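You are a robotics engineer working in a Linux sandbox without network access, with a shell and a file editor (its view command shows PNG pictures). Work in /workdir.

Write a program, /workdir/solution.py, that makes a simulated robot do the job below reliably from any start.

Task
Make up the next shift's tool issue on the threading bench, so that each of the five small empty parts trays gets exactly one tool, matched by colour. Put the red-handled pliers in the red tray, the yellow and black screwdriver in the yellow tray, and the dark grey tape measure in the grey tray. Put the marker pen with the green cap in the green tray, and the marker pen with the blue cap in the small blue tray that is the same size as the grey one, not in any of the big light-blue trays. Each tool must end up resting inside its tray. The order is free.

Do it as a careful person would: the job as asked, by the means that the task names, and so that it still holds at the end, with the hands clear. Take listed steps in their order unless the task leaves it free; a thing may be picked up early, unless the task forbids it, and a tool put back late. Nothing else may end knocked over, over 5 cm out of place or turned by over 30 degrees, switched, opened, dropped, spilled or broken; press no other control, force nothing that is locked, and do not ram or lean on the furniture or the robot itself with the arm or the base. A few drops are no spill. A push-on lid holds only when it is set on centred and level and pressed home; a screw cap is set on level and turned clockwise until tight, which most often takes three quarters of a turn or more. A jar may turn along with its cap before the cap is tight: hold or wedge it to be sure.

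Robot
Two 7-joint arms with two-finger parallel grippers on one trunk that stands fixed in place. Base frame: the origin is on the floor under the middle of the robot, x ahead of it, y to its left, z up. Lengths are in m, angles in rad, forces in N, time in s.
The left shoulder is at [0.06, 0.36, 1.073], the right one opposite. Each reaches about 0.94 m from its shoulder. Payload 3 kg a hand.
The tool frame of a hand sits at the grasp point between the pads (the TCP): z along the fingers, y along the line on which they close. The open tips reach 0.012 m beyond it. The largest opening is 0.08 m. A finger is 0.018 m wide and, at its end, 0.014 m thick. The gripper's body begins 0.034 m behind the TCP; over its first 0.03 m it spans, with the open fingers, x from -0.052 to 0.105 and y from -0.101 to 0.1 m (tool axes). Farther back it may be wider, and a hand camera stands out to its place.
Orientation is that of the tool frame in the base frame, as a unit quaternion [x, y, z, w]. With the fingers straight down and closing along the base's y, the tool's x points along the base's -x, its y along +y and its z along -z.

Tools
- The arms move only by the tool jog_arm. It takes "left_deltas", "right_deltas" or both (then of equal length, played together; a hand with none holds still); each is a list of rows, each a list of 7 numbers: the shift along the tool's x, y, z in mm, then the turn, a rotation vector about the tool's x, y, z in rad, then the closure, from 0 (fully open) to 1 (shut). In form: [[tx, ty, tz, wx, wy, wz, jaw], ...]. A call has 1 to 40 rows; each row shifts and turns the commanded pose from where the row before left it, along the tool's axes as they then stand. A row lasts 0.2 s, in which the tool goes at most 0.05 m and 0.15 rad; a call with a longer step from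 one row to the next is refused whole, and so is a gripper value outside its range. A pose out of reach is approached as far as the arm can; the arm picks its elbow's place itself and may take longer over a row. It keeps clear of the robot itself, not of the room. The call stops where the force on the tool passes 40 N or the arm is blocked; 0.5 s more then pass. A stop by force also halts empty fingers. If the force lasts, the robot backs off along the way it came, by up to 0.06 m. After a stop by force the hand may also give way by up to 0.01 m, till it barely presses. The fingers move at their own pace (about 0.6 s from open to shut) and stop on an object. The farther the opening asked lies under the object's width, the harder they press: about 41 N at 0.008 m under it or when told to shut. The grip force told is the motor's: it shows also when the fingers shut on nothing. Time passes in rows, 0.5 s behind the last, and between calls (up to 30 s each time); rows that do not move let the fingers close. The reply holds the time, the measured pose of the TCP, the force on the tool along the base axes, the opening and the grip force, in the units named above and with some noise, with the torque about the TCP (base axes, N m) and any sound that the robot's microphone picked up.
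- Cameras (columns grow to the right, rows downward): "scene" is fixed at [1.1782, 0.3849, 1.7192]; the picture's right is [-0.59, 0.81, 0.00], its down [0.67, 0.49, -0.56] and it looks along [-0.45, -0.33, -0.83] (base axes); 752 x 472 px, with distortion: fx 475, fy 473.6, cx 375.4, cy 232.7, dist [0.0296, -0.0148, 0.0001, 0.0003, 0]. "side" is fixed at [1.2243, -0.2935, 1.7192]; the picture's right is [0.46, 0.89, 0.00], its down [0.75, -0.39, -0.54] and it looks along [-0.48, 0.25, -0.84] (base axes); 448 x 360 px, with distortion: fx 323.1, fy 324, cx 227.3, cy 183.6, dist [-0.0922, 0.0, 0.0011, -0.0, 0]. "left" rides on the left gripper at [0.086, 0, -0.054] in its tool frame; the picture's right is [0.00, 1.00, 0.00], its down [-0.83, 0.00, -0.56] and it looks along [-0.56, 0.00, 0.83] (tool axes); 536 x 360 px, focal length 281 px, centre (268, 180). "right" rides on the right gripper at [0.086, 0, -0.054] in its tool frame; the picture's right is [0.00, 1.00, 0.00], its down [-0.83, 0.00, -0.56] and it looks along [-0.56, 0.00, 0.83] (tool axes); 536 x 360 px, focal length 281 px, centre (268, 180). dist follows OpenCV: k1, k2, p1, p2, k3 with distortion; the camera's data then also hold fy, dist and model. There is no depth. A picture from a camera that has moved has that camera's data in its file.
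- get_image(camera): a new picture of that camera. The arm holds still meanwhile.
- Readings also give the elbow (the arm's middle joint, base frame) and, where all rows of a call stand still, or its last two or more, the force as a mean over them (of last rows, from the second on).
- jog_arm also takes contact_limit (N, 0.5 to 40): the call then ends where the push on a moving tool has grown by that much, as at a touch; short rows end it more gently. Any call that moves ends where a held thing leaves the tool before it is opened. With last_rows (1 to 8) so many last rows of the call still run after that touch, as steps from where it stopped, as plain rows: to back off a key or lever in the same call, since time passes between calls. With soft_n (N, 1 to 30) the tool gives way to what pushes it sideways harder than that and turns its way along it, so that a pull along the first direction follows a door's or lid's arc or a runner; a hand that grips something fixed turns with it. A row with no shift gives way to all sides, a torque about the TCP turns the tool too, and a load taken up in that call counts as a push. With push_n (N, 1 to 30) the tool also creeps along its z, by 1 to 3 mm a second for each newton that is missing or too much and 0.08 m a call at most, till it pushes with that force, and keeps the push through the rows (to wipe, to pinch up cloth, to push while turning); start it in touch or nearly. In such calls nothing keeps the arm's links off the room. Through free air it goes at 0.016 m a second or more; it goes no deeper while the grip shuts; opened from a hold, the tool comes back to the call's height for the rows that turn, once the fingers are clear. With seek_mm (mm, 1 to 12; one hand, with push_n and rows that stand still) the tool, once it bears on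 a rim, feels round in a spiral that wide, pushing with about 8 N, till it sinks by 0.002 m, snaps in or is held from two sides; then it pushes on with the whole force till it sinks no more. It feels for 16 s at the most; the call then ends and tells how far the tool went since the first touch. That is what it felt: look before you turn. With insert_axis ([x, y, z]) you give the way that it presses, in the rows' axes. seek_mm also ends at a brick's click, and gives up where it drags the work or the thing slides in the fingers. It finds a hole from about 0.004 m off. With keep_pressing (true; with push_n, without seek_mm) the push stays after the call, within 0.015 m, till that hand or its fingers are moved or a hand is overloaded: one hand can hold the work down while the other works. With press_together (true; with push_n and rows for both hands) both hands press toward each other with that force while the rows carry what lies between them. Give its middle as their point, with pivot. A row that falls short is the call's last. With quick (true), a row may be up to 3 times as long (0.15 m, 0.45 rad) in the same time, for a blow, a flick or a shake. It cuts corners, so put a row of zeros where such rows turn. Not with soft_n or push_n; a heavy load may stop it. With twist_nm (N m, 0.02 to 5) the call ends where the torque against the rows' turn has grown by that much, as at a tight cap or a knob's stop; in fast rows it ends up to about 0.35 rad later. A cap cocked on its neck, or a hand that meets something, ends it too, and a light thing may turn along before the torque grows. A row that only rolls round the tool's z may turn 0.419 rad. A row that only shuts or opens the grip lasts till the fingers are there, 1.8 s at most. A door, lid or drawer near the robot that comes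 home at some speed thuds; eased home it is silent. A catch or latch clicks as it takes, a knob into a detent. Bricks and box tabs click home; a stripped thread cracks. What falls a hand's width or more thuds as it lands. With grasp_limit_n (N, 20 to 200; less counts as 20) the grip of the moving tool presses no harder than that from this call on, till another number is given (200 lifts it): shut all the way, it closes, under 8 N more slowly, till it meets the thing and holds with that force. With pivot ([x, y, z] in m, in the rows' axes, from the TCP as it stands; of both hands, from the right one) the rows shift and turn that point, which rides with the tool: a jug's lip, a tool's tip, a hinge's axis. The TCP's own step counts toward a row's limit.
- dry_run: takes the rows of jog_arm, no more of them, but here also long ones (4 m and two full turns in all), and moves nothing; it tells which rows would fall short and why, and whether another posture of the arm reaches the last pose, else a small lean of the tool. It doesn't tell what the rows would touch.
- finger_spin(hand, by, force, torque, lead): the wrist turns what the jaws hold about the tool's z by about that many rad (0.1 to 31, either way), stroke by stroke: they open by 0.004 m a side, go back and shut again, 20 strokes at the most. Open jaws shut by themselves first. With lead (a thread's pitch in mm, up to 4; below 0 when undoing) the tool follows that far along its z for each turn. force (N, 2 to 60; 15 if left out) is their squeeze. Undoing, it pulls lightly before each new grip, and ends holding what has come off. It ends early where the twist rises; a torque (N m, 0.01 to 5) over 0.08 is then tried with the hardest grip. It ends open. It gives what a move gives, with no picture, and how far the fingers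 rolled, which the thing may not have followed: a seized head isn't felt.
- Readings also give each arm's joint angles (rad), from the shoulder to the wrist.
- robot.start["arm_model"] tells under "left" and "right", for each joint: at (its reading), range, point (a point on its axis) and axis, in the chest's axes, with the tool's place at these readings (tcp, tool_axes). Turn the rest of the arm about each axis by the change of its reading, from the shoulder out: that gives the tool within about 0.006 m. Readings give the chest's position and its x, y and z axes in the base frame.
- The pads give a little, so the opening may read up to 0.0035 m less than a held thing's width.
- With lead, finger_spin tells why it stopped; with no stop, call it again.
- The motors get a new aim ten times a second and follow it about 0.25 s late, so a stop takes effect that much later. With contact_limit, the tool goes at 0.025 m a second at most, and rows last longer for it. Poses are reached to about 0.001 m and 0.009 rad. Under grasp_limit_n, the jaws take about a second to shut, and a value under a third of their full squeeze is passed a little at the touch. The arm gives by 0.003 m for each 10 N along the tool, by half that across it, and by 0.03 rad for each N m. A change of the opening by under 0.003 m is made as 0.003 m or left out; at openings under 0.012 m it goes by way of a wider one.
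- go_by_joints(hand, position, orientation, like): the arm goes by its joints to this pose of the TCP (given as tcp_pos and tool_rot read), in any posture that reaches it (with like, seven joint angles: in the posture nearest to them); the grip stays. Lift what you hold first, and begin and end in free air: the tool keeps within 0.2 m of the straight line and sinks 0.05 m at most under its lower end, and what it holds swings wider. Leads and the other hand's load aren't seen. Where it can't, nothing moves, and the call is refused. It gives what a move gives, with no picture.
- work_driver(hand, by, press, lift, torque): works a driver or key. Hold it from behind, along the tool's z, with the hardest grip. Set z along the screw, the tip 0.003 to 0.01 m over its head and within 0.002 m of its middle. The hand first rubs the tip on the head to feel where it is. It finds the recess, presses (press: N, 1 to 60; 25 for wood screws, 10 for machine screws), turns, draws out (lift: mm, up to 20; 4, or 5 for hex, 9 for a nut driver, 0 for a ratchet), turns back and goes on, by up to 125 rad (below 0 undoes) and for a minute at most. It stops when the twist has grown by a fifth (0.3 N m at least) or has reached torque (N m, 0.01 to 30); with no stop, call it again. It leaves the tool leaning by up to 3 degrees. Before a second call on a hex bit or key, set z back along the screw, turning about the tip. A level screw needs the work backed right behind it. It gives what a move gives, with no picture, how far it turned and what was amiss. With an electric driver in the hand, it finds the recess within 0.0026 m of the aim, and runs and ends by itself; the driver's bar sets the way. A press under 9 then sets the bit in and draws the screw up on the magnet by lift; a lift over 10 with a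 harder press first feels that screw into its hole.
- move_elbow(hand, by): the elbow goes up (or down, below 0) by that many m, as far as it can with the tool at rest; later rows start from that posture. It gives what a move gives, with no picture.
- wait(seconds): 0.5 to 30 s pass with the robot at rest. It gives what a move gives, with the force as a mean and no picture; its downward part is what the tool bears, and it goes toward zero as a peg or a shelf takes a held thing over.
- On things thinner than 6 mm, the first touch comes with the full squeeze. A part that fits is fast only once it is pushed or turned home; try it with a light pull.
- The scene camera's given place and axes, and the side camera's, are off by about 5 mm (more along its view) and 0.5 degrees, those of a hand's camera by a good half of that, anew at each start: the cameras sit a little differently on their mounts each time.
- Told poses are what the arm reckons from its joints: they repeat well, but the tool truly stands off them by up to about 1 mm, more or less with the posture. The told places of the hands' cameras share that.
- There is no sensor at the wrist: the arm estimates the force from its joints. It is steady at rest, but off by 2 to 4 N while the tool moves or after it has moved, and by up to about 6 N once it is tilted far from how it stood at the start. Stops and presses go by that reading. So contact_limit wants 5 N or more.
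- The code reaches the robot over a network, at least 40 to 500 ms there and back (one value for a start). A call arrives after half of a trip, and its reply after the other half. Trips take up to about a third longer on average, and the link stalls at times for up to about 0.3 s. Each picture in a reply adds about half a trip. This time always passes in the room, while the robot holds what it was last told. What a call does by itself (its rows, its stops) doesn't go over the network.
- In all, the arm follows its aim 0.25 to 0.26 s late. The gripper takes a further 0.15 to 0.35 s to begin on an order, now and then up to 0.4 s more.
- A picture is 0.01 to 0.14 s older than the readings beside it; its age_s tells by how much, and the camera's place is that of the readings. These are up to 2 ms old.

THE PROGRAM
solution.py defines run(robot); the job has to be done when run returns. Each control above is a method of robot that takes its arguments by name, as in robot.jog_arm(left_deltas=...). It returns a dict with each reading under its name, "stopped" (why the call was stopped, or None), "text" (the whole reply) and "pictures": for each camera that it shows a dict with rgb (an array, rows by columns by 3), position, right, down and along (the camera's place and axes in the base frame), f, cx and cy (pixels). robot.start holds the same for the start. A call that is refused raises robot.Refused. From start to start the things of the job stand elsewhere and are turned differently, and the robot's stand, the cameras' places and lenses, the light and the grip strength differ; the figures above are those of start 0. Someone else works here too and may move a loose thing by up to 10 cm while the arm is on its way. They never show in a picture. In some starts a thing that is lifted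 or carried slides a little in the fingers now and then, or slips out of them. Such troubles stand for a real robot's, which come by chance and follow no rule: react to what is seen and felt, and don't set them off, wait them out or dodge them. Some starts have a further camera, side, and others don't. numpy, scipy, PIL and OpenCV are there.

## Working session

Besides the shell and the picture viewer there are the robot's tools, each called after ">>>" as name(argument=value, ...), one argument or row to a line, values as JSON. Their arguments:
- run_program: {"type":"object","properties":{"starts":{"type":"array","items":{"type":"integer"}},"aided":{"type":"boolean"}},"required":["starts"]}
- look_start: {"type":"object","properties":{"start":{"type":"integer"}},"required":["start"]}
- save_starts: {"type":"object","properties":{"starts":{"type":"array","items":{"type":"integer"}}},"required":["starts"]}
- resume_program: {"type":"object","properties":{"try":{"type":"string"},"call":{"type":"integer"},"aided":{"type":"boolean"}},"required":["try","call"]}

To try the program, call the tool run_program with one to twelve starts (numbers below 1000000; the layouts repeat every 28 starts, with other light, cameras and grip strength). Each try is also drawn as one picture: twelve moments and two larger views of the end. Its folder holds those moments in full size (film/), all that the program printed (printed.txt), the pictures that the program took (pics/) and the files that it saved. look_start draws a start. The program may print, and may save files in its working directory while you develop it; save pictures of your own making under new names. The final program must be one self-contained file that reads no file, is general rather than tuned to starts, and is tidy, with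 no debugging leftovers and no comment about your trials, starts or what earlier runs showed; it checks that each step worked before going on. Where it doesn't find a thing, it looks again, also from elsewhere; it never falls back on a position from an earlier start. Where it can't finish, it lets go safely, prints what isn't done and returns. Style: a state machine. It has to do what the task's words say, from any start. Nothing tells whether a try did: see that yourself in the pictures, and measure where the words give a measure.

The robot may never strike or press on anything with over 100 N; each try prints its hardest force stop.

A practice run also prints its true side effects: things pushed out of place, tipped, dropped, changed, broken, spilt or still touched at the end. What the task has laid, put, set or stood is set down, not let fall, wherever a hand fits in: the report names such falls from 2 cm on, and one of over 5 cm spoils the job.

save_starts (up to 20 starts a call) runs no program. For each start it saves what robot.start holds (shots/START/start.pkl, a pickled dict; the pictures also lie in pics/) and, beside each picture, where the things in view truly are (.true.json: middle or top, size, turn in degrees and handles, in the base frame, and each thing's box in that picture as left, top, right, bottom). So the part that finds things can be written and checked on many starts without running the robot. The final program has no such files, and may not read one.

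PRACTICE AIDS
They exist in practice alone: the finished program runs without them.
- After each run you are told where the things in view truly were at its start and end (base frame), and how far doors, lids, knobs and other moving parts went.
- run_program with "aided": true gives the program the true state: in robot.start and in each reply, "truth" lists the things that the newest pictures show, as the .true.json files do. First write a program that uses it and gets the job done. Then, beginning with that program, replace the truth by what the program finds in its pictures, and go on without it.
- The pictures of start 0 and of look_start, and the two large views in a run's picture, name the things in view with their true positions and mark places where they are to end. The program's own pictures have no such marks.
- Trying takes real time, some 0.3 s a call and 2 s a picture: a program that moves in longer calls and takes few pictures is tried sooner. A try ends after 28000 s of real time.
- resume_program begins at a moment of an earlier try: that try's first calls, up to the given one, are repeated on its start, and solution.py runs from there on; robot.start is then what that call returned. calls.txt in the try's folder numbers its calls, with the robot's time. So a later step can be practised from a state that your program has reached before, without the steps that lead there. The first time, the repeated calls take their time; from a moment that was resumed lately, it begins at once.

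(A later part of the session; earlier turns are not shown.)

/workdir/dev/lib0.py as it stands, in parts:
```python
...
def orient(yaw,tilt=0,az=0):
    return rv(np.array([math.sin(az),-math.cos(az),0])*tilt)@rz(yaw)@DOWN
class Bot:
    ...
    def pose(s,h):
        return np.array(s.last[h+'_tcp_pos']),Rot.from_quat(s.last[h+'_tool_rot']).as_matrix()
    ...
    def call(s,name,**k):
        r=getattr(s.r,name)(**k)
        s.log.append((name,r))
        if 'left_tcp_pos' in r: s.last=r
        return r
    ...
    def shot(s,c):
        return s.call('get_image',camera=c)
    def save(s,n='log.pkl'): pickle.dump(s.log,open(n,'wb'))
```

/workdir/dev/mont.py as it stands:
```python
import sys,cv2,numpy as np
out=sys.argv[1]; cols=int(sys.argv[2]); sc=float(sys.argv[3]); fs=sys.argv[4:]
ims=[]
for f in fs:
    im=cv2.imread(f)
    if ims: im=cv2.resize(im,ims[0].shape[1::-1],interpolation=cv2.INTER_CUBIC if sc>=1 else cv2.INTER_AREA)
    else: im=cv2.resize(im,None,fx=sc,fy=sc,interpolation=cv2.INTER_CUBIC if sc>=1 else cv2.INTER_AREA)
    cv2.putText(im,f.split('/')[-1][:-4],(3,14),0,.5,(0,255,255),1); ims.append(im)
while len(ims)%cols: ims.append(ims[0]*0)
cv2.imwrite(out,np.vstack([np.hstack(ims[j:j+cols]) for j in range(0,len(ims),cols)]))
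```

```bash
cd /workdir; cut -c1-220 $(ls -d runs/*|tail -1)/printed.txt
```

```text
grip 1 0.0 21.7 None 1.6
edge [ 0.6016 -0.25    0.744 ] HIT
-x 0.014 [ 0.5868 -0.2501  0.7048] HIT
-x 0.02 [ 0.5801 -0.2505  0.7053] HIT
-x 0.025 [ 0.5759 -0.2501  0.7049] HIT
-x 0.03 [ 0.5704 -0.2494  0.7049] HIT
-x 0.035 [ 0.565  -0.25    0.7048] HIT
-x 0.045 [ 0.554  -0.2503  0.6754] free
-x 0.055 [ 0.5456 -0.2495  0.6755] free
y 0.05 [ 0.5505 -0.2486  0.7154] HIT
y 0.07 [ 0.5306 -0.2505  0.7154] HIT
y 0.085 [ 0.5151 -0.2504  0.7126] HIT
y 0.095 [ 0.5053 -0.2492  0.6746] free
y 0.1 [ 0.5002 -0.2498  0.6754] free
y 0.105 [ 0.4955 -0.2498  0.6748] free
finger side 0.755 [ 0.5974 -0.2492  0.7548] HIT
finger side 0.745 [ 0.5974 -0.2495  0.7449] HIT
finger side 0.735 [ 0.591  -0.2496  0.7355] HIT
finger side 0.725 [ 0.5865 -0.2501  0.7248] HIT
diag 0.04 [ 0.5605 -0.2507  0.7153] HIT
diag 0.06 [ 0.5395 -0.2488  0.715 ] HIT
diag 0.07 [ 0.53   -0.2499  0.7056] HIT
diag 0.08 [ 0.5197 -0.2493  0.6754] free
diag 0.09 [ 0.5094 -0.2506  0.6742] free
diag 0.1 [ 0.5003 -0.25    0.6752] free
+x 0.02 [ 0.5807 -0.25    0.7002] HIT
+x 0.04 [ 0.5601 -0.2504  0.7003] HIT
+x 0.06 [ 0.5406 -0.2502  0.7005] HIT
+x 0.07 [ 0.5307 -0.2499  0.6998] HIT
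+x 0.08 [ 0.5194 -0.2504  0.7002] HIT
+x 0.09 [ 0.5099 -0.2497  0.6933] HIT
+x 0.1 [ 0.5002 -0.25    0.6761] free
+x 0.11 [ 0.4895 -0.2502  0.6755] free
+x tilt20 0.012 [ 0.5881 -0.2506  0.6741] free
+x tilt20 0.03 [ 0.5698 -0.2496  0.675 ] free
+x tilt20 0.05 [ 0.5498 -0.2508  0.6748] free
+x tilt20 0.07 [ 0.5294 -0.2506  0.6743] free
lip 0.769 [ 0.7696 -0.3096  0.7623] HIT
lip 0.773 [ 0.7729 -0.3109  0.7624] HIT
lip 0.777 [ 0.7767 -0.3094  0.8023] HIT
lip 0.781 [ 0.7811 -0.31    0.8023] HIT
lip 0.79 [ 0.7904 -0.3103  0.8024] HIT
lip 0.794 [ 0.7944 -0.3105  0.8025] HIT
lip 0.798 [ 0.7981 -0.31    0.802 ] HIT
lip 0.802 [ 0.8023 -0.3098  0.7698] HIT
lip 0.806 [ 0.806  -0.3099  0.7664] HIT
lip 0.81 [ 0.8106 -0.3087  0.7663] HIT
tilt40 table [ 0.6998 -0.249   0.7653] HIT
move right [ 0.75 -0.25  0.88] -> [ 0.7424 -0.2506  0.8774] rot err 0.053 None F [0.6, -0.3, -2.1] gap 0.0 q [0.648, 0.773, -0.52, 2.105, -0.017, -0.571, -2.69] t 256.5 []
move right [ 0.75 -0.25  0.82] -> [ 0.7432 -0.2499  0.8754] rot err 0.053 None F [0.1, -0.8, -0.8] gap 0.0 q [0.648, 0.78, -0.518, 2.1, -0.016, -0.572, -2.688] t 257.3 []
move right [ 0.75 -0.25  0.75] -> [ 0.7428 -0.2499  0.8713] rot err 0.053 None F [0.1, -1.5, 0.8] gap 0.0 q [0.646, 0.791, -0.517, 2.096, -0.014, -0.578, -2.684] t 258.4 []
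tilt57 table [ 0.7428 -0.2499  0.8713] free
move right [ 0.75 -0.25  0.82] -> [ 0.7445 -0.249   0.8699] rot err 0.059 None F [0.6, -0.5, 0.5] gap 0.0 q [0.686, 0.812, -0.572, 2.087, -0.065, -0.565, -2.611] t 259.3 []
move right [ 0.75 -0.25  0.88] -> [ 0.7458 -0.2492  0.8713] rot err 0.054 None F [0.2, -0.5, -1.0] gap 0.0 q [0.67, 0.805, -0.546, 2.086, -0.024, -0.567, -2.663] t 260.2 []
```

```bash
cd /workdir/dev; cat > e4.py <<'E'
def path2(b,goals):
    rows={}
    n=1
    st={}
    for h,(p,yaw,tilt) in goals.items():
        p0,R0=b.pose(h); y0,t0=b.state[h]
        n=max(n,math.ceil(np.linalg.norm(np.array(p)-p0)/.045),math.ceil((abs(yaw-y0)+abs(tilt-t0))/.135))
    for h,(p,yaw,tilt) in goals.items():
        p0,R0=b.pose(h); y0,t0=b.state[h]; out=[]; pp,RR=p0,R0
        for i in range(1,n+1):
            s=i/n; q=p0+(np.array(p)-p0)*s; Q=orient(y0+(yaw-y0)*s,t0+(tilt-t0)*s)
            out.append([*map(float,1000*RR.T@(q-pp)),*map(float,Rot.from_matrix(RR.T@Q).as_rotvec()),b.jaw[h]]); pp,RR=q,Q
        rows[h+'_deltas']=out; b.state[h]=(yaw,tilt)
    r=b.call('jog_arm',**rows)
    for h,(p,yaw,tilt) in goals.items():
        if r['stopped'] or np.linalg.norm(b.pose(h)[0]-p)>.004: print('short',h,p,b.pose(h)[0],r['stopped'],r[h+'_joint angles'])
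def run(robot):
    b=Bot(robot); b.state={'left':(0,0),'right':(0,0)}
    for x,y,z,yaw,tilt in ((.60,.30,.97,0,0),(.72,.38,.97,1.6,0),(.68,.30,1.10,math.pi,.72),(.72,.26,.95,math.pi,.6)):
        path2(b,{'left':((x,y,z),-yaw,tilt),'right':((x,-y,z),yaw,tilt)})
        b.shot('left'); b.shot('right')
        print(b.last['left_joint angles'],b.last['right_joint angles'])
    b.save()
E
cat lib0.py e4.py > ../solution.py
```

```text
(no output)
```

>>> run_program(
  starts=[22,2],
  aided=true,
)

```text
start 22: the program ran to its end; ended at 12 s after 12 calls; force stops 0; side effects: none; picture: runs/006_start22/film.png
truly, at the start (base frame, m): pliers middle [0.801, -0.589, 0.758], turned 50.0 degrees; parts tray middle [0.813, -0.378, 0.77], turned 15.0 degrees; cross screwdriver middle [0.657, -0.114, 0.761], turned 75.0 degrees; parts tray middle [0.826, -0.206, 0.77], turned 1.0 degrees; marker pen middle [0.735, -0.035, 0.759], turned -79.0 degrees; parts tray middle [0.88, -0.05, 0.775], turned 0.0 degrees; tape measure middle [0.708, 0.093, 0.783], turned 92.0 degrees; parts tray middle [0.88, 0.11, 0.775], turned 0.0 degrees; marker pen middle [0.719, 0.443, 0.759], turned -65.0 degrees; parts tray middle [0.895, 0.312, 0.775], turned -85.0 degrees
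truly, at the end (base frame, m): pliers middle [0.801, -0.589, 0.758], turned 50.0 degrees; parts tray middle [0.813, -0.378, 0.77], turned 15.0 degrees; cross screwdriver middle [0.657, -0.114, 0.761], turned 75.0 degrees; parts tray middle [0.826, -0.206, 0.77], turned 1.0 degrees; marker pen middle [0.735, -0.035, 0.759], turned -79.0 degrees; parts tray middle [0.88, -0.05, 0.775], turned 0.0 degrees; tape measure middle [0.708, 0.093, 0.783], turned 92.0 degrees; parts tray middle [0.88, 0.11, 0.775], turned 0.0 degrees; marker pen middle [0.719, 0.443, 0.759], turned -65.0 degrees; parts tray middle [0.895, 0.312, 0.775], turned -85.0 degrees
[0.047, 0.113, 0.065, 2.204, -0.009, 0.822, 0.117] [0.082, 0.113, 0.03, 2.206, -0.003, 0.822, 0.113]
[-0.185, 0.443, 0.175, 1.73, -0.091, 0.981, -1.571] [-0.155, 0.445, 0.145, 1.726, -0.082, 0.984, -1.581]
[-0.286, -0.014, 0.356, 2.299, -0.307, 0.141, -2.784] [-0.25, -0.016, 0.319, 2.299, -0.288, 0.141, -2.8]
[-0.082, 0.377, 0.161, 2.091, -0.857, 0.117, -2.262] [-0.063, 0.377, 0.141, 2.091, -0.843, 0.11, -2.271]

start 2: the program ran to its end; ended at 13 s after 12 calls; force stops 0; side effects: none; picture: runs/006_start2/film.png
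truly, at the start (base frame, m): pliers middle [0.652, -0.374, 0.758], turned 118.0 degrees; parts tray middle [0.862, -0.286, 0.77], turned 12.0 degrees; cross screwdriver middle [0.69, -0.201, 0.761], turned 74.0 degrees; parts tray middle [0.88, -0.11, 0.77], turned 0.0 degrees; marker pen middle [0.693, 0.073, 0.759], turned -61.0 degrees; parts tray middle [0.88, 0.05, 0.775], turned 0.0 degrees; tape measure middle [0.647, 0.254, 0.783], turned 45.0 degrees; parts tray middle [0.88, 0.21, 0.775], turned 0.0 degrees; marker pen middle [0.641, 0.589, 0.759], turned 72.0 degrees; parts tray middle [0.889, 0.412, 0.775], turned 54.0 degrees
truly, at the end (base frame, m): pliers middle [0.652, -0.374, 0.758], turned 118.0 degrees; parts tray middle [0.862, -0.286, 0.77], turned 12.0 degrees; cross screwdriver middle [0.69, -0.201, 0.761], turned 74.0 degrees; parts tray middle [0.88, -0.11, 0.77], turned 0.0 degrees; marker pen middle [0.693, 0.073, 0.759], turned -61.0 degrees; parts tray middle [0.88, 0.05, 0.775], turned 0.0 degrees; tape measure middle [0.647, 0.254, 0.783], turned 45.0 degrees; parts tray middle [0.88, 0.21, 0.775], turned 0.0 degrees; marker pen middle [0.641, 0.589, 0.759], turned 72.0 degrees; parts tray middle [0.889, 0.412, 0.775], turned 54.0 degrees
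[0.066, 0.113, 0.045, 2.206, -0.007, 0.82, 0.113] [0.099, 0.112, 0.01, 2.206, 0.0, 0.822, 0.11]
[-0.171, 0.445, 0.161, 1.728, -0.08, 0.979, -1.581] [-0.143, 0.443, 0.129, 1.724, -0.072, 0.977, -1.59]
[-0.264, -0.016, 0.333, 2.297, -0.316, 0.148, -2.772] [-0.23, -0.014, 0.3, 2.297, -0.298, 0.147, -2.786]
[-0.058, 0.38, 0.134, 2.089, -0.838, 0.108, -2.281] [-0.033, 0.374, 0.112, 2.096, -0.829, 0.108, -2.281]
```

```bash
cd /workdir; P=$(ls -d runs/*start22|tail -1); cat $P/printed.txt; python3 dev/mont.py v/a.png 2 0.9 $(ls $P/pics/*.png | grep -v 000_)
```

```text
[0.047, 0.113, 0.065, 2.204, -0.009, 0.822, 0.117] [0.082, 0.113, 0.03, 2.206, -0.003, 0.822, 0.113]
[-0.185, 0.443, 0.175, 1.73, -0.091, 0.981, -1.571] [-0.155, 0.445, 0.145, 1.726, -0.082, 0.984, -1.581]
[-0.286, -0.014, 0.356, 2.299, -0.307, 0.141, -2.784] [-0.25, -0.016, 0.319, 2.299, -0.288, 0.141, -2.8]
[-0.082, 0.377, 0.161, 2.091, -0.857, 0.117, -2.262] [-0.063, 0.377, 0.141, 2.091, -0.843, 0.11, -2.271]
```

View /workdir/v/a.png

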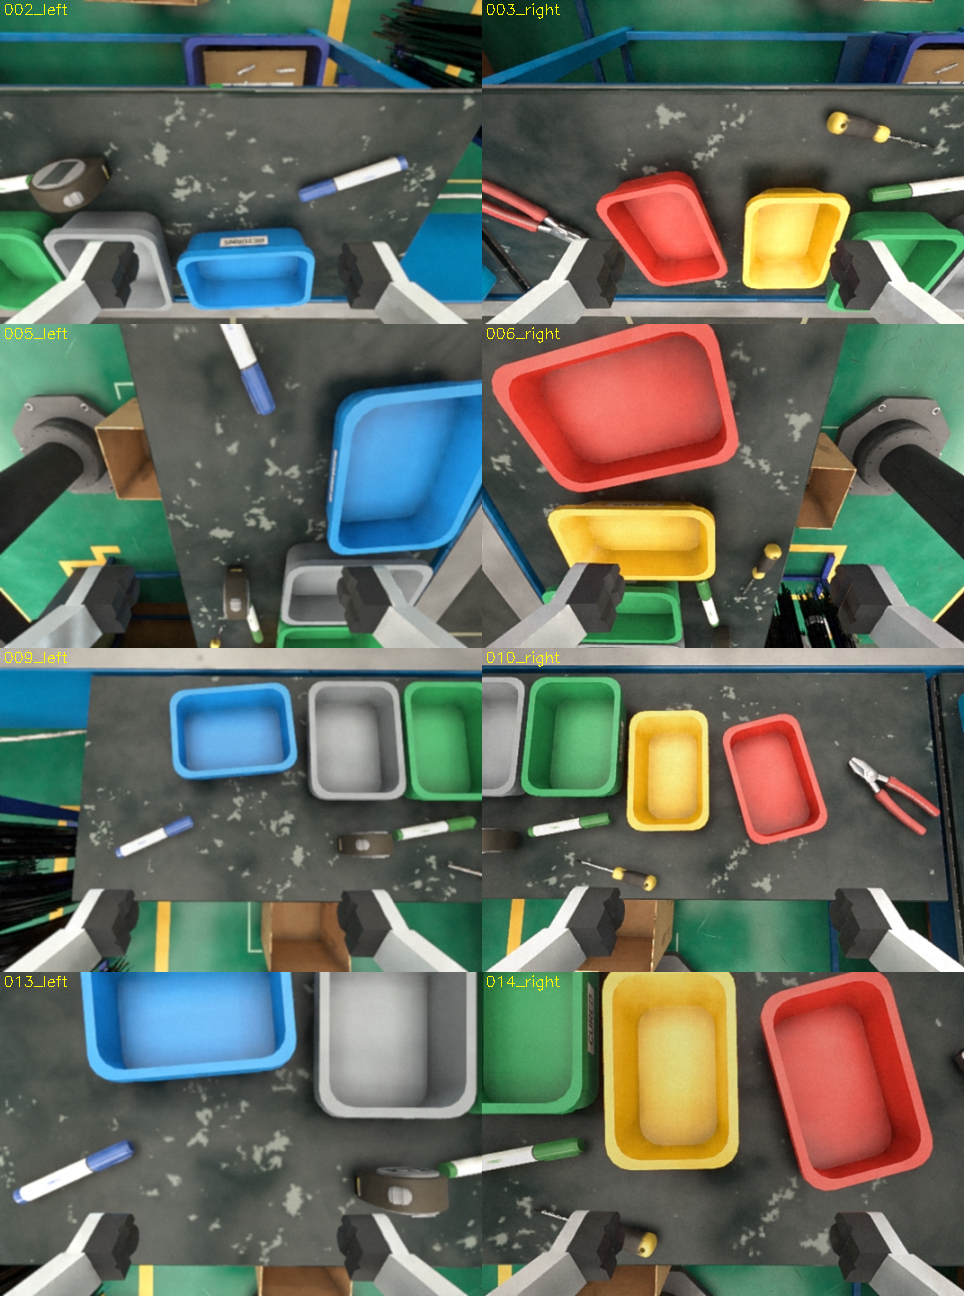

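```bash
cd /workdir/dev; sed -i 's/((.60,.30,.97,0,0),(.72,.38,.97,1.6,0),(.68,.30,1.10,math.pi,.72),(.72,.26,.95,math.pi,.6))/((.62,.30,.95,0,0),(.68,.36,.95,1.6,0),(.67,.30,.93,math.pi,.6),(.68,.30,1.11,math.pi,.72))/; /print(b.last/d' e4.py; cat lib0.py e4.py > ../solution.py
```

```text
(no output)
```

>>> run_program(
  starts=[28,29,31,33,34,36,37,39,44,45,49,53],
  aided=true,
)

```text
start 28: the program ran to its end; ended at 14 s after 12 calls; force stops 0; side effects: none; picture: runs/007_start28/film.png
truly, at the start (base frame, m): pliers middle [0.763, -0.432, 0.758], turned 15.0 degrees; parts tray middle [0.88, -0.31, 0.77], turned 0.0 degrees; cross screwdriver middle [0.67, -0.215, 0.761], turned -25.0 degrees; parts tray middle [0.88, -0.16, 0.77], turned 0.0 degrees; marker pen middle [0.664, 0.032, 0.759], turned -74.0 degrees; parts tray middle [0.824, -0.007, 0.775], turned 177.0 degrees; tape measure middle [0.702, 0.204, 0.783], turned -29.0 degrees; parts tray middle [0.88, 0.16, 0.775], turned 0.0 degrees; marker pen middle [0.668, 0.429, 0.759], turned -96.0 degrees; parts tray middle [0.862, 0.403, 0.775], turned 174.0 degrees
truly, at the end (base frame, m): pliers middle [0.763, -0.432, 0.758], turned 15.0 degrees; parts tray middle [0.88, -0.31, 0.77], turned 0.0 degrees; cross screwdriver middle [0.67, -0.215, 0.761], turned -25.0 degrees; parts tray middle [0.88, -0.16, 0.77], turned 0.0 degrees; marker pen middle [0.664, 0.032, 0.759], turned -74.0 degrees; parts tray middle [0.824, -0.007, 0.775], turned 177.0 degrees; tape measure middle [0.702, 0.204, 0.783], turned -29.0 degrees; parts tray middle [0.88, 0.16, 0.775], turned 0.0 degrees; marker pen middle [0.668, 0.429, 0.759], turned -96.0 degrees; parts tray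 middle [0.862, 0.403, 0.775], turned 174.0 degrees

start 29: the program ran to its end; ended at 11 s after 12 calls; force stops 0; side effects: none; picture: runs/007_start29/film.png
truly, at the start (base frame, m): pliers middle [0.674, -0.437, 0.758], turned -142.0 degrees; parts tray middle [0.854, -0.38, 0.77], turned -74.0 degrees; cross screwdriver middle [0.72, -0.124, 0.761], turned 92.0 degrees; parts tray middle [0.88, -0.16, 0.77], turned 0.0 degrees; marker pen middle [0.672, 0.031, 0.759], turned -173.0 degrees; parts tray middle [0.88, 0.0, 0.775], turned 0.0 degrees; tape measure middle [0.659, 0.163, 0.783], turned -58.0 degrees; parts tray middle [0.88, 0.16, 0.775], turned 0.0 degrees; marker pen middle [0.838, 0.496, 0.759], turned 12.0 degrees; parts tray middle [0.892, 0.351, 0.775], turned -19.0 degrees
truly, at the end (base frame, m): pliers middle [0.674, -0.437, 0.758], turned -142.0 degrees; parts tray middle [0.854, -0.38, 0.77], turned -74.0 degrees; cross screwdriver middle [0.72, -0.124, 0.761], turned 92.0 degrees; parts tray middle [0.88, -0.16, 0.77], turned 0.0 degrees; marker pen middle [0.672, 0.031, 0.759], turned -173.0 degrees; parts tray middle [0.88, 0.0, 0.775], turned 0.0 degrees; tape measure middle [0.659, 0.163, 0.783], turned -58.0 degrees; parts tray middle [0.88, 0.16, 0.775], turned 0.0 degrees; marker pen middle [0.838, 0.496, 0.759], turned 12.0 degrees; parts tray middle [0.892, 0.351, 0.775], turned -19.0 degrees

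start 31: the program ran to its end; ended at 11 s after 12 calls; force stops 0; side effects: none; picture: runs/007_start31/film.png
truly, at the start (base frame, m): pliers middle [0.806, -0.445, 0.758], turned -153.0 degrees; parts tray middle [0.88, -0.31, 0.77], turned 0.0 degrees; cross screwdriver middle [0.756, 0.039, 0.761], turned -90.0 degrees; parts tray middle [0.88, -0.16, 0.77], turned 0.0 degrees; marker pen middle [0.71, 0.115, 0.759], turned 80.0 degrees; parts tray middle [0.88, 0.0, 0.775], turned 0.0 degrees; tape measure middle [0.633, 0.222, 0.783], turned 118.0 degrees; parts tray middle [0.88, 0.16, 0.775], turned 0.0 degrees; marker pen middle [0.718, 0.278, 0.759], turned -104.0 degrees; parts tray middle [0.932, 0.359, 0.775], turned 77.0 degrees
truly, at the end (base frame, m): pliers middle [0.806, -0.445, 0.758], turned -153.0 degrees; parts tray middle [0.88, -0.31, 0.77], turned 0.0 degrees; cross screwdriver middle [0.756, 0.039, 0.761], turned -90.0 degrees; parts tray middle [0.88, -0.16, 0.77], turned 0.0 degrees; marker pen middle [0.71, 0.115, 0.759], turned 80.0 degrees; parts tray middle [0.88, 0.0, 0.775], turned 0.0 degrees; tape measure middle [0.633, 0.222, 0.783], turned 118.0 degrees; parts tray middle [0.88, 0.16, 0.775], turned 0.0 degrees; marker pen middle [0.718, 0.278, 0.759], turned -104.0 degrees; parts tray middle [0.932, 0.359, 0.775], turned 77.0 degrees

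start 33: the program ran to its end; ended at 12 s after 12 calls; force stops 0; side effects: none; picture: runs/007_start33/film.png
truly, at the start (base frame, m): pliers middle [0.652, -0.506, 0.758], turned -69.0 degrees; parts tray middle [0.85, -0.375, 0.77], turned -140.0 degrees; cross screwdriver middle [0.676, -0.116, 0.761], turned -144.0 degrees; parts tray middle [0.88, -0.11, 0.77], turned 0.0 degrees; marker pen middle [0.648, 0.086, 0.759], turned 61.0 degrees; parts tray middle [0.88, 0.05, 0.775], turned 0.0 degrees; tape measure middle [0.752, 0.398, 0.783], turned -95.0 degrees; parts tray middle [0.88, 0.21, 0.775], turned 0.0 degrees; marker pen middle [0.857, 0.489, 0.759], turned 175.0 degrees; parts tray middle [0.88, 0.37, 0.775], turned 0.0 degrees
truly, at the end (base frame, m): pliers middle [0.652, -0.506, 0.758], turned -69.0 degrees; parts tray middle [0.85, -0.375, 0.77], turned -140.0 degrees; cross screwdriver middle [0.676, -0.116, 0.761], turned -144.0 degrees; parts tray middle [0.88, -0.11, 0.77], turned 0.0 degrees; marker pen middle [0.648, 0.086, 0.759], turned 61.0 degrees; parts tray middle [0.88, 0.05, 0.775], turned 0.0 degrees; tape measure middle [0.752, 0.398, 0.783], turned -95.0 degrees; parts tray middle [0.88, 0.21, 0.775], turned 0.0 degrees; marker pen middle [0.857, 0.489, 0.759], turned 175.0 degrees; parts tray middle [0.88, 0.37, 0.775], turned 0.0 degrees

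start 34: the program ran to its end; ended at 17 s after 12 calls; force stops 0; side effects: none; picture: runs/007_start34/film.png
truly, at the start (base frame, m): pliers middle [0.658, -0.361, 0.758], turned -105.0 degrees; parts tray middle [0.898, -0.463, 0.77], turned -75.0 degrees; cross screwdriver middle [0.762, -0.355, 0.761], turned 75.0 degrees; parts tray middle [0.922, -0.246, 0.77], turned -169.0 degrees; marker pen middle [0.636, -0.038, 0.759], turned -85.0 degrees; parts tray middle [0.804, -0.054, 0.775], turned -179.0 degrees; tape measure middle [0.631, 0.117, 0.783], turned -109.0 degrees; parts tray middle [0.891, 0.115, 0.775], turned -179.0 degrees; marker pen middle [0.66, 0.469, 0.759], turned -41.0 degrees; parts tray middle [0.854, 0.347, 0.775], turned 108.0 degrees
truly, at the end (base frame, m): pliers middle [0.658, -0.361, 0.758], turned -105.0 degrees; parts tray middle [0.898, -0.463, 0.77], turned -75.0 degrees; cross screwdriver middle [0.762, -0.355, 0.761], turned 75.0 degrees; parts tray middle [0.922, -0.246, 0.77], turned -169.0 degrees; marker pen middle [0.636, -0.038, 0.759], turned -85.0 degrees; parts tray middle [0.804, -0.054, 0.775], turned -179.0 degrees; tape measure middle [0.631, 0.117, 0.783], turned -109.0 degrees; parts tray middle [0.891, 0.115, 0.775], turned -179.0 degrees; marker pen middle [0.66, 0.469, 0.759], turned -41.0 degrees; parts tray middle [0.854, 0.347, 0.775], turned 108.0 degrees

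start 36: the program ran to its end; ended at 14 s after 12 calls; force stops 0; side effects: none; picture: runs/007_start36/film.png
truly, at the start (base frame, m): pliers middle [0.674, -0.367, 0.758], turned -48.0 degrees; parts tray middle [0.881, -0.413, 0.77], turned -158.0 degrees; cross screwdriver middle [0.691, -0.127, 0.761], turned 75.0 degrees; parts tray middle [0.886, -0.203, 0.77], turned -38.0 degrees; marker pen middle [0.664, 0.128, 0.759], turned -43.0 degrees; parts tray middle [0.88, 0.0, 0.775], turned 0.0 degrees; tape measure middle [0.668, 0.245, 0.783], turned -83.0 degrees; parts tray middle [0.88, 0.16, 0.775], turned 0.0 degrees; marker pen middle [0.735, 0.377, 0.759], turned -99.0 degrees; parts tray middle [0.881, 0.377, 0.775], turned 109.0 degrees
truly, at the end (base frame, m): pliers middle [0.674, -0.367, 0.758], turned -48.0 degrees; parts tray middle [0.881, -0.413, 0.77], turned -158.0 degrees; cross screwdriver middle [0.691, -0.127, 0.761], turned 75.0 degrees; parts tray middle [0.886, -0.203, 0.77], turned -38.0 degrees; marker pen middle [0.664, 0.128, 0.759], turned -43.0 degrees; parts tray middle [0.88, 0.0, 0.775], turned 0.0 degrees; tape measure middle [0.668, 0.245, 0.783], turned -83.0 degrees; parts tray middle [0.88, 0.16, 0.775], turned 0.0 degrees; marker pen middle [0.735, 0.377, 0.759], turned -99.0 degrees; parts tray middle [0.881, 0.377, 0.775], turned 109.0 degrees

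start 37: the program ran to its end; ended at 17 s after 12 calls; force stops 0; side effects: none; picture: runs/007_start37/film.png
truly, at the start (base frame, m): pliers middle [0.711, -0.515, 0.758], turned 44.0 degrees; parts tray middle [0.908, -0.402, 0.77], turned -116.0 degrees; cross screwdriver middle [0.682, -0.206, 0.761], turned -18.0 degrees; parts tray middle [0.88, -0.16, 0.77], turned 0.0 degrees; marker pen middle [0.717, 0.198, 0.759], turned -100.0 degrees; parts tray middle [0.88, 0.0, 0.775], turned 0.0 degrees; tape measure middle [0.662, 0.172, 0.783], turned -85.0 degrees; parts tray middle [0.88, 0.16, 0.775], turned 0.0 degrees; marker pen middle [0.639, 0.421, 0.759], turned -71.0 degrees; parts tray middle [0.804, 0.397, 0.775], turned 77.0 degrees
truly, at the end (base frame, m): pliers middle [0.711, -0.515, 0.758], turned 44.0 degrees; parts tray middle [0.908, -0.402, 0.77], turned -116.0 degrees; cross screwdriver middle [0.682, -0.206, 0.761], turned -18.0 degrees; parts tray middle [0.88, -0.16, 0.77], turned 0.0 degrees; marker pen middle [0.717, 0.198, 0.759], turned -100.0 degrees; parts tray middle [0.88, 0.0, 0.775], turned 0.0 degrees; tape measure middle [0.662, 0.172, 0.783], turned -85.0 degrees; parts tray middle [0.88, 0.16, 0.775], turned 0.0 degrees; marker pen middle [0.639, 0.421, 0.759], turned -71.0 degrees; parts tray middle [0.804, 0.397, 0.775], turned 77.0 degrees

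start 39: the program ran to its end; ended at 13 s after 12 calls; force stops 0; side effects: none; picture: runs/007_start39/film.png
truly, at the start (base frame, m): pliers middle [0.667, -0.43, 0.758], turned -79.0 degrees; parts tray middle [0.91, -0.424, 0.77], turned 2.0 degrees; cross screwdriver middle [0.654, -0.185, 0.761], turned -128.0 degrees; parts tray middle [0.833, -0.253, 0.77], turned -5.0 degrees; marker pen middle [0.663, 0.004, 0.759], turned 5.0 degrees; parts tray middle [0.88, -0.05, 0.775], turned 0.0 degrees; tape measure middle [0.686, 0.078, 0.783], turned -106.0 degrees; parts tray middle [0.88, 0.11, 0.775], turned 0.0 degrees; marker pen middle [0.665, 0.237, 0.759], turned 119.0 degrees; parts tray middle [0.924, 0.28, 0.775], turned -5.0 degrees
truly, at the end (base frame, m): pliers middle [0.667, -0.43, 0.758], turned -79.0 degrees; parts tray middle [0.91, -0.424, 0.77], turned 2.0 degrees; cross screwdriver middle [0.654, -0.185, 0.761], turned -128.0 degrees; parts tray middle [0.833, -0.253, 0.77], turned -5.0 degrees; marker pen middle [0.663, 0.004, 0.759], turned 5.0 degrees; parts tray middle [0.88, -0.05, 0.775], turned 0.0 degrees; tape measure middle [0.686, 0.078, 0.783], turned -106.0 degrees; parts tray middle [0.88, 0.11, 0.775], turned 0.0 degrees; marker pen middle [0.665, 0.237, 0.759], turned 119.0 degrees; parts tray middle [0.924, 0.28, 0.775], turned -5.0 degrees

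start 44: the program ran to its end; ended at 16 s after 12 calls; force stops 0; side effects: none; picture: runs/007_start44/film.png
truly, at the start (base frame, m): pliers middle [0.769, -0.497, 0.758], turned 138.0 degrees; parts tray middle [0.88, -0.31, 0.77], turned 0.0 degrees; cross screwdriver middle [0.641, -0.282, 0.761], turned -89.0 degrees; parts tray middle [0.88, -0.16, 0.77], turned 0.0 degrees; marker pen middle [0.642, -0.1, 0.759], turned 104.0 degrees; parts tray middle [0.88, 0.0, 0.775], turned 0.0 degrees; tape measure middle [0.651, 0.156, 0.783], turned -75.0 degrees; parts tray middle [0.88, 0.16, 0.775], turned 0.0 degrees; marker pen middle [0.749, 0.336, 0.759], turned 80.0 degrees; parts tray middle [0.88, 0.32, 0.775], turned 0.0 degrees
truly, at the end (base frame, m): pliers middle [0.769, -0.497, 0.758], turned 138.0 degrees; parts tray middle [0.88, -0.31, 0.77], turned 0.0 degrees; cross screwdriver middle [0.641, -0.282, 0.761], turned -89.0 degrees; parts tray middle [0.88, -0.16, 0.77], turned 0.0 degrees; marker pen middle [0.642, -0.1, 0.759], turned 104.0 degrees; parts tray middle [0.88, 0.0, 0.775], turned 0.0 degrees; tape measure middle [0.651, 0.156, 0.783], turned -75.0 degrees; parts tray middle [0.88, 0.16, 0.775], turned 0.0 degrees; marker pen middle [0.749, 0.336, 0.759], turned 80.0 degrees; parts tray middle [0.88, 0.32, 0.775], turned 0.0 degrees

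start 45: the program ran to its end; ended at 13 s after 12 calls; force stops 0; side effects: none; picture: runs/007_start45/film.png
truly, at the start (base frame, m): pliers middle [0.778, -0.409, 0.758], turned 3.0 degrees; parts tray middle [0.88, -0.26, 0.77], turned 0.0 degrees; cross screwdriver middle [0.697, -0.153, 0.761], turned -45.0 degrees; parts tray middle [0.937, -0.104, 0.77], turned -173.0 degrees; marker pen middle [0.742, 0.049, 0.759], turned -79.0 degrees; parts tray middle [0.88, 0.05, 0.775], turned 0.0 degrees; tape measure middle [0.637, 0.068, 0.783], turned -75.0 degrees; parts tray middle [0.88, 0.21, 0.775], turned 0.0 degrees; marker pen middle [0.771, 0.567, 0.759], turned -109.0 degrees; parts tray middle [0.919, 0.418, 0.775], turned -108.0 degrees
truly, at the end (base frame, m): pliers middle [0.778, -0.409, 0.758], turned 3.0 degrees; parts tray middle [0.88, -0.26, 0.77], turned 0.0 degrees; cross screwdriver middle [0.697, -0.153, 0.761], turned -45.0 degrees; parts tray middle [0.937, -0.104, 0.77], turned -173.0 degrees; marker pen middle [0.742, 0.049, 0.759], turned -79.0 degrees; parts tray middle [0.88, 0.05, 0.775], turned 0.0 degrees; tape measure middle [0.637, 0.068, 0.783], turned -75.0 degrees; parts tray middle [0.88, 0.21, 0.775], turned 0.0 degrees; marker pen middle [0.771, 0.567, 0.759], turned -109.0 degrees; parts tray middle [0.919, 0.418, 0.775], turned -108.0 degrees

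start 49: the program ran to its end; ended at 11 s after 12 calls; force stops 0; side effects: none; picture: runs/007_start49/film.png
truly, at the start (base frame, m): pliers middle [0.717, -0.551, 0.758], turned 83.0 degrees; parts tray middle [0.825, -0.342, 0.77], turned -19.0 degrees; cross screwdriver middle [0.64, -0.278, 0.761], turned 74.0 degrees; parts tray middle [0.88, -0.16, 0.77], turned 0.0 degrees; marker pen middle [0.751, -0.115, 0.759], turned 84.0 degrees; parts tray middle [0.835, 0.068, 0.775], turned 175.0 degrees; tape measure middle [0.634, 0.188, 0.783], turned 74.0 degrees; parts tray middle [0.87, 0.233, 0.775], turned 2.0 degrees; marker pen middle [0.697, 0.505, 0.759], turned 87.0 degrees; parts tray middle [0.912, 0.413, 0.775], turned 164.0 degrees
truly, at the end (base frame, m): pliers middle [0.717, -0.551, 0.758], turned 83.0 degrees; parts tray middle [0.825, -0.342, 0.77], turned -19.0 degrees; cross screwdriver middle [0.64, -0.278, 0.761], turned 74.0 degrees; parts tray middle [0.88, -0.16, 0.77], turned 0.0 degrees; marker pen middle [0.751, -0.115, 0.759], turned 84.0 degrees; parts tray middle [0.835, 0.068, 0.775], turned 175.0 degrees; tape measure middle [0.634, 0.188, 0.783], turned 74.0 degrees; parts tray middle [0.87, 0.233, 0.775], turned 2.0 degrees; marker pen middle [0.697, 0.505, 0.759], turned 87.0 degrees; parts tray middle [0.912, 0.413, 0.775], turned 164.0 degrees

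start 53: the program ran to its end; ended at 15 s after 12 calls; force stops 0; side effects: none; picture: runs/007_start53/film.png
truly, at the start (base frame, m): pliers middle [0.785, -0.474, 0.758], turned 85.0 degrees; parts tray middle [0.916, -0.365, 0.77], turned -96.0 degrees; cross screwdriver middle [0.654, -0.265, 0.761], turned 54.0 degrees; parts tray middle [0.88, -0.16, 0.77], turned 0.0 degrees; marker pen middle [0.699, -0.088, 0.759], turned -79.0 degrees; parts tray middle [0.88, 0.0, 0.775], turned 0.0 degrees; tape measure middle [0.626, -0.001, 0.783], turned -99.0 degrees; parts tray middle [0.88, 0.16, 0.775], turned 0.0 degrees; marker pen middle [0.663, 0.406, 0.759], turned 42.0 degrees; parts tray middle [0.867, 0.353, 0.775], turned -160.0 degrees
truly, at the end (base frame, m): pliers middle [0.785, -0.474, 0.758], turned 85.0 degrees; parts tray middle [0.916, -0.365, 0.77], turned -96.0 degrees; cross screwdriver middle [0.654, -0.265, 0.761], turned 54.0 degrees; parts tray middle [0.88, -0.16, 0.77], turned 0.0 degrees; marker pen middle [0.699, -0.088, 0.759], turned -79.0 degrees; parts tray middle [0.88, 0.0, 0.775], turned 0.0 degrees; tape measure middle [0.626, -0.001, 0.783], turned -99.0 degrees; parts tray middle [0.88, 0.16, 0.775], turned 0.0 degrees; marker pen middle [0.663, 0.406, 0.759], turned 42.0 degrees; parts tray middle [0.867, 0.353, 0.775], turned -160.0 degrees
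```

```bash
cd /workdir/dev; cat > cal_test.py <<'E'
import pickle,glob,sys,time,math,numpy as np,cv2
from scipy.spatial.transform import Rotation as Rot
from scipy.optimize import least_squares
np.set_printoptions(precision=4,suppress=True,linewidth=160)
def rv(v): return Rot.from_rotvec(v).as_matrix()
class V:
    def __init__(s,p):
        s.rgb=p['rgb']; s.p0=np.array(p['position']); A=np.array([p['right'],p['down'],p['along']]).T
        s.A0=Rot.from_matrix(A).as_matrix(); s.f=p['f']; s.c=np.array([p['cx'],p['cy']])-.5; s.mount(np.zeros(6))
    def mount(s,m): s.p=s.p0+s.A0@m[:3]; s.A=s.A0@rv(m[3:6])
    def proj(s,P):
        d=(P-s.p)@s.A; return d[...,:2]/d[...,2:]*s.f+s.c
    def ground(s,uv,z):
        d=np.c_[(uv-s.c)/s.f,np.ones(len(uv))]@s.A.T; return s.p+d*((z-s.p[2])/d[:,2])[:,None]
def calib(vs,sign):
    res=.001; xs=np.arange(.615,1.0,res); ys=sign*np.arange(0,.6,res); x=np.r_[np.zeros(6),.75]
    for rnd in range(2):
        G=np.stack([*np.meshgrid(xs,ys),np.full((len(ys),len(xs)),x[6])],-1); O=[]
        for v in vs:
            v.mount(x); uv=v.proj(G).astype('f4'); im=cv2.remap(v.rgb,uv,None,cv2.INTER_LINEAR).astype('f4')
            ok=(uv[...,0]>2)&(uv[...,0]<533)&(uv[...,1]>2)&(uv[...,1]<255)
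            ok&=(im.max(2)-im.min(2))<.25*im.max(2)+8
            g=np.log(im.mean(2)+10); g=cv2.GaussianBlur(g,(0,0),1.2)-cv2.GaussianBlur(g,(0,0),6)
            O.append((g,cv2.erode(ok.astype('u1'),np.ones((25,25),'u1'))))
        M=[]; h=12; S=14 if rnd==0 else 4
        for i in range(len(vs)):
            for j in range(i):
                ok=O[i][1]&O[j][1]; ok[:h+S]=0; ok[-h-S:]=0; ok[:,:h+S]=0; ok[:,-h-S:]=0
                pts=cv2.goodFeaturesToTrack(O[i][0],60,.003,12,mask=ok,blockSize=7)
                if pts is None: continue
                a=[];b=[]
                for u,w in pts[:,0].astype(int):
                    r=cv2.matchTemplate(O[j][0][w-h-S:w+h+S+1,u-h-S:u+h+S+1],O[i][0][w-h:w+h+1,u-h:u+h+1],cv2.TM_CCOEFF_NORMED)
                    _,pk,_,(cu,cw)=cv2.minMaxLoc(r)
                    if pk<.8 or min(cu,cw)==0 or max(cu,cw)==2*S: continue
                    du=.5*(r[cw,cu-1]-r[cw,cu+1])/(r[cw,cu-1]-2*pk+r[cw,cu+1]); dw=.5*(r[cw-1,cu]-r[cw+1,cu])/(r[cw-1,cu]-2*pk+r[cw+1,cu])
                    a.append(G[w,u]); b.append(G[w,u]+[(cu-S+du)*res,sign*(cw-S+dw)*res,0])
                if a: M.append((i,j,vs[i].proj(np.array(a)),vs[j].proj(np.array(b))))
        def f(x):
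            for v in vs: v.mount(x)
            return np.concatenate([((vs[i].ground(a,x[6])-vs[j].ground(b,x[6]))[:,:2]).ravel()/.0007 for i,j,a,b in M]+[x[:3]/.003,x[3:6]/.006])
        x=least_squares(f,x,loss='soft_l1' if rnd==0 else 'cauchy',x_scale=.003).x
    r=f(x)[:-6]
    return x,[len(m[2]) for m in M],np.median(abs(r))*.7
def load(d):
    log=pickle.load(open(d+'/log.pkl','rb')); out={}
    for h in('left','right'):
        out[h]=[V(r['pictures'][h]) for n,r in log if h in r.get('pictures',{})]
    return out,log
if __name__=='__main__':
  for d in sorted(glob.glob('../runs/007_*')):
    vs,log=load(d)
    for h,s in(('left',1),('right',-1)):
        t=time.time(); x,n,e=calib(vs[h],s); print(d[-7:],h[0],(x[:3]*1000).round(1),(x[3:6]*1000).round(1),x[6].round(4),sum(n),round(e,2),round(time.time()-t,1))
E
python3 cal_test.py
```

```text
start28 l [-0.7  1.1  1.7] [-0.3 -1.5 -1.1] 0.7492 408 0.2 0.6
start28 r [ 1.6 -1.1  9. ] [-4.9 -3.1 -3.9] 0.7503 328 0.26 0.7
start29 l [-2.5 -4.4  1.1] [-2.8  4.6 -3.8] 0.7495 459 0.14 0.7
start29 r [-1.   3.4 -0.5] [-1.1 -3.3 -1.3] 0.7499 275 0.13 0.6
start31 l [-0.4 -1.3 -0.4] [-5.1  2.5 -2.1] 0.7483 473 0.24 0.6
start31 r [-2.3 -1.4  0. ] [-2.4  1.9  7.2] 0.7501 390 0.41 0.6
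start33 l [ 2.  -0.8 -3.6] [ 5.8 -5.2 -1.9] 0.7495 370 0.08 0.7
start33 r [-0.6  2.1  5.9] [ 1.6  7.5 -1.1] 0.7494 438 0.18 0.7
start34 l [-0.7  2.8 -3. ] [0.7 2.8 1.8] 0.7484 526 0.2 0.6
start34 r [ 0.6 -0.4  2.3] [-2.9 -0.  -1.8] 0.7505 267 0.27 0.6
start36 l [-0.1  0.1 -2.6] [ 1.4 -0.4 -6.1] 0.7482 388 0.23 0.8
start36 r [ 1.5 -3.1 -4. ] [0.7 1.3 1.8] 0.75 325 0.2 0.6
start37 l [0.3 0.  8.7] [ 1.3  0.8 -2.4] 0.7502 333 0.19 0.6
start37 r [ 0.5  0.8 -2.3] [-1.3  2.7  2.9] 0.7504 377 0.13 0.6
start39 l [-2.8 -3.3 -1.3] [0.4 2.3 2.1] 0.7497 517 0.11 0.7
start39 r [ 0.8  0.1 -2.5] [3.9 1.1 2.3] 0.7511 324 0.24 0.6
start44 l [-0.  -1.   4.1] [-3.5  3.5  4.3] 0.749 370 0.25 0.6
start44 r [-0.6  1.7  1.3] [-0.4  0.6  4.6] 0.7496 279 0.22 0.6
start45 l [-2.3 -0.1 -4.3] [-3.4 -1.3 -3.6] 0.7484 525 0.14 0.8
start45 r [-2.6 -2.1 -2.2] [ 0.6 -1.3 -1.5] 0.751 367 0.22 0.6
start49 l [-0.2  0.  -3.7] [-2.5  0.7  0.3] 0.7484 466 0.09 0.6
start49 r [ 0.8 -0.1 -0.6] [ 0.6 -0.4  4.1] 0.7506 219 0.29 0.6
start53 l [ 1.8 -1.6  1.7] [ 3.9 -0.8 -0.4] 0.7489 499 0.17 0.7
start53 r [ 1.3 -0.6  4.9] [ 0.3 -6.5 -3.7] 0.7511 356 0.5 0.6
```

```bash
cd /workdir/dev; cat > col.py <<'E'
from cal_test import *
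def things(log):
    T={}
    for n,r in log:
        for t in r.get('truth',[]): T[(t['name'],round(t['centre'][0],2),round(t['centre'][1],2))]=t
    return list(T.values())
def at(t,pts):
    a=np.radians(t['yaw']); R=rv([0,0,a]); return np.array(pts)@R.T+[*t['centre'][:2],.75]
crops=[]
for d in sorted(glob.glob('../runs/007_*')):
    vs,log=load(d)
    for h,s in(('left',1),('right',-1)):
        calib(vs[h],s); v=vs[h][-1]; o={}
        def col(P):
            uv=v.proj(P)
            if uv[:,0].min()<5 or uv[:,0].max()>530 or uv[:,1].max()>262: return None
            return np.median(cv2.remap(v.rgb,uv[None].astype('f4'),None,cv2.INTER_LINEAR)[0],0).astype(int)
        L=lambda a,b,y,z:[(x,y,z) for x in np.linspace(a,b,9)]
        G=np.array([(x,s*y,.75) for x in np.arange(.62,.76,.01) for y in np.arange(.1,.5,.02)])
        uv=v.proj(G); o['bench']=np.median(cv2.remap(v.rgb,uv[None].astype('f4'),None,cv2.INTER_LINEAR)[0],0).astype(int)
        tr=sorted([t for t in things(log) if t['name']=='parts tray'],key=lambda t:t['centre'][1])
        for t in things(log):
            if t['name']=='tape measure':
                o['tape']=col(at(t,L(-.02,.008,0,.064)))
                if o['tape'] is not None:
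                    u,w=v.proj(at(t,[(0,0,.035)]))[0].astype(int); crops.append(cv2.resize(cv2.getRectSubPix(v.rgb,(80,80),(float(u),float(w))),None,fx=2,fy=2,interpolation=cv2.INTER_CUBIC))
            if t['name']=='marker pen': o['wh']=col(at(t,L(-.05,.01,0,.012))); o['cap%d'%(t['centre'][1]>.23)]=col(at(t,L(.028,.06,0,.012)))
            if t['name']=='cross screwdriver': o['grip']=col(at(t,L(-.05,-.02,0,.014))); o['yel']=col(at(t,L(-.012,0,0,.014)))
            if t['name']=='pliers': o['red']=col(at(t,L(-.07,-.03,-.013,.01))); o['steel']=col(at(t,L(.038,.065,.012,.012)))
        for n,t in zip('RYGSB',tr):
            if (n in 'RY')==(s<0): o['f'+n]=col(at(t,L(-.04,.04,0,.004)))
        print(d[-2:],h[0],' '.join(f"{k}:{','.join(map(str,c))}" for k,c in o.items() if c is not None))
cv2.imwrite('../v/a.png',np.vstack([np.hstack(crops[i:i+6]) for i in (0,6)])[...,::-1])
E
python3 col.py
```

```text
28 l bench:99,100,90 wh:236,233,232 cap0:123,180,111 tape:120,106,86 cap1:138,165,221 fG:120,207,137 fS:206,203,198 fB:123,202,234
28 r bench:106,112,104 red:243,129,119 steel:246,255,254 yel:244,253,192 cap0:136,208,134 fR:249,164,156 fY:251,255,219
29 l bench:70,75,73 wh:194,195,195 tape:85,80,74 cap1:93,117,174 fG:71,147,100 fS:143,147,153 fB:84,145,192
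29 r bench:91,92,90 red:205,93,90 grip:103,98,94 yel:247,232,147 fR:244,126,119 fY:248,235,140
31 l bench:94,97,92 grip:98,91,83 yel:254,241,129 wh:254,254,254 cap0:101,158,98 cap1:129,150,215 fG:90,193,124 fS:189,189,193 fB:95,181,250
31 r bench:93,95,91 red:218,98,91 steel:201,194,190 grip:109,101,95 yel:253,244,150 fR:246,108,97 fY:251,233,124
33 l bench:123,127,120 grip:134,123,114 wh:254,255,255 cap0:152,225,148 tape:143,130,111 cap1:156,195,255 fG:131,249,169 fS:242,244,245 fB:144,238,254
33 r bench:110,113,107 steel:255,255,255 grip:131,122,113 yel:253,255,194 fR:255,149,139 fY:254,255,207
34 l bench:81,90,88 cap0:105,176,112 cap1:130,161,218 fG:88,193,129 fS:182,192,195 fB:105,187,219
34 r bench:92,102,99 red:240,125,121 steel:235,236,235 grip:116,114,110 yel:241,238,194 cap0:141,207,150 fR:240,137,130 fY:237,235,169
36 l bench:92,92,86 wh:223,220,217 cap0:118,168,110 tape:90,81,68 cap1:98,125,180 fG:81,164,104 fS:164,164,161 fB:66,149,204
36 r bench:106,110,106 steel:246,252,253 grip:100,98,90 yel:251,249,153 cap0:116,185,117 fR:244,132,123 fY:245,235,128
37 l bench:86,96,96 cap0:112,172,115 tape:112,105,93 cap1:132,166,248 fG:107,217,152 fS:199,206,215 fB:103,202,255
37 r bench:90,95,91 red:238,110,104 steel:238,235,234 yel:255,254,165 fR:255,135,124 fY:255,254,168
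39 l bench:134,140,134 wh:255,255,255 cap0:169,232,166 tape:144,134,117 fG:118,237,160 fS:231,236,236 fB:157,233,252
39 r bench:129,131,125 red:254,149,142 steel:252,249,250 grip:136,130,121 yel:249,249,214 cap0:141,202,139 fR:248,175,168 fY:246,245,221
44 l bench:110,111,105 wh:243,250,252 tape:116,107,92 cap1:135,162,227 fG:97,205,131 fS:201,203,202 fB:115,195,250
44 r bench:127,124,118 red:250,113,105 steel:251,251,248 grip:117,107,96 yel:255,249,161 fR:254,150,142 fY:254,254,177
45 l bench:106,107,98 wh:254,254,254 cap0:110,175,102 cap1:149,175,246 fG:113,212,140 fS:210,207,204 fB:100,198,255
45 r bench:93,92,86 red:234,104,95 steel:217,207,200 grip:104,95,86 yel:247,229,132 cap0:117,166,106 fR:245,112,100 fY:242,223,117
49 l bench:83,85,78 wh:245,239,234 cap0:110,171,101 cap1:120,146,205 fG:112,200,133 fS:195,191,188 fB:118,193,241
49 r bench:101,105,103 red:255,118,112 steel:237,237,236 cap0:136,206,138 fR:254,152,144 fY:255,255,187
53 l bench:91,98,95 cap1:127,159,231 fG:103,205,139 fS:201,208,213 fB:117,206,255
53 r bench:101,106,101 red:232,112,107 steel:252,251,251 yel:254,254,172 cap0:137,206,137 fR:255,147,136 fY:255,255,184Traceback (most recent call last):
  File "/workdir/dev/col.py", line 33, in <module>
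    cv2.imwrite('../v/a.png',np.vstack([np.hstack(crops[i:i+6]) for i in (0,6)])[...,::-1])
                             ~~~~~~~~~^^^^^^^^^^^^^^^^^^^^^^^^^^^^^^^^^^^^^^^^^^
    return _nx.concatenate(arrs, 0, dtype=dtype, casting=casting)
           ~~~~~~~~~~~~~~~^^^^^^^^^^^^^^^^^^^^^^^^^^^^^^^^^^^^^^^
ValueError: all the input array dimensions except for the concatenation axis must match exactly, but along dimension 1, the array at index 0 has size 960 and the array at index 1 has size 160
```

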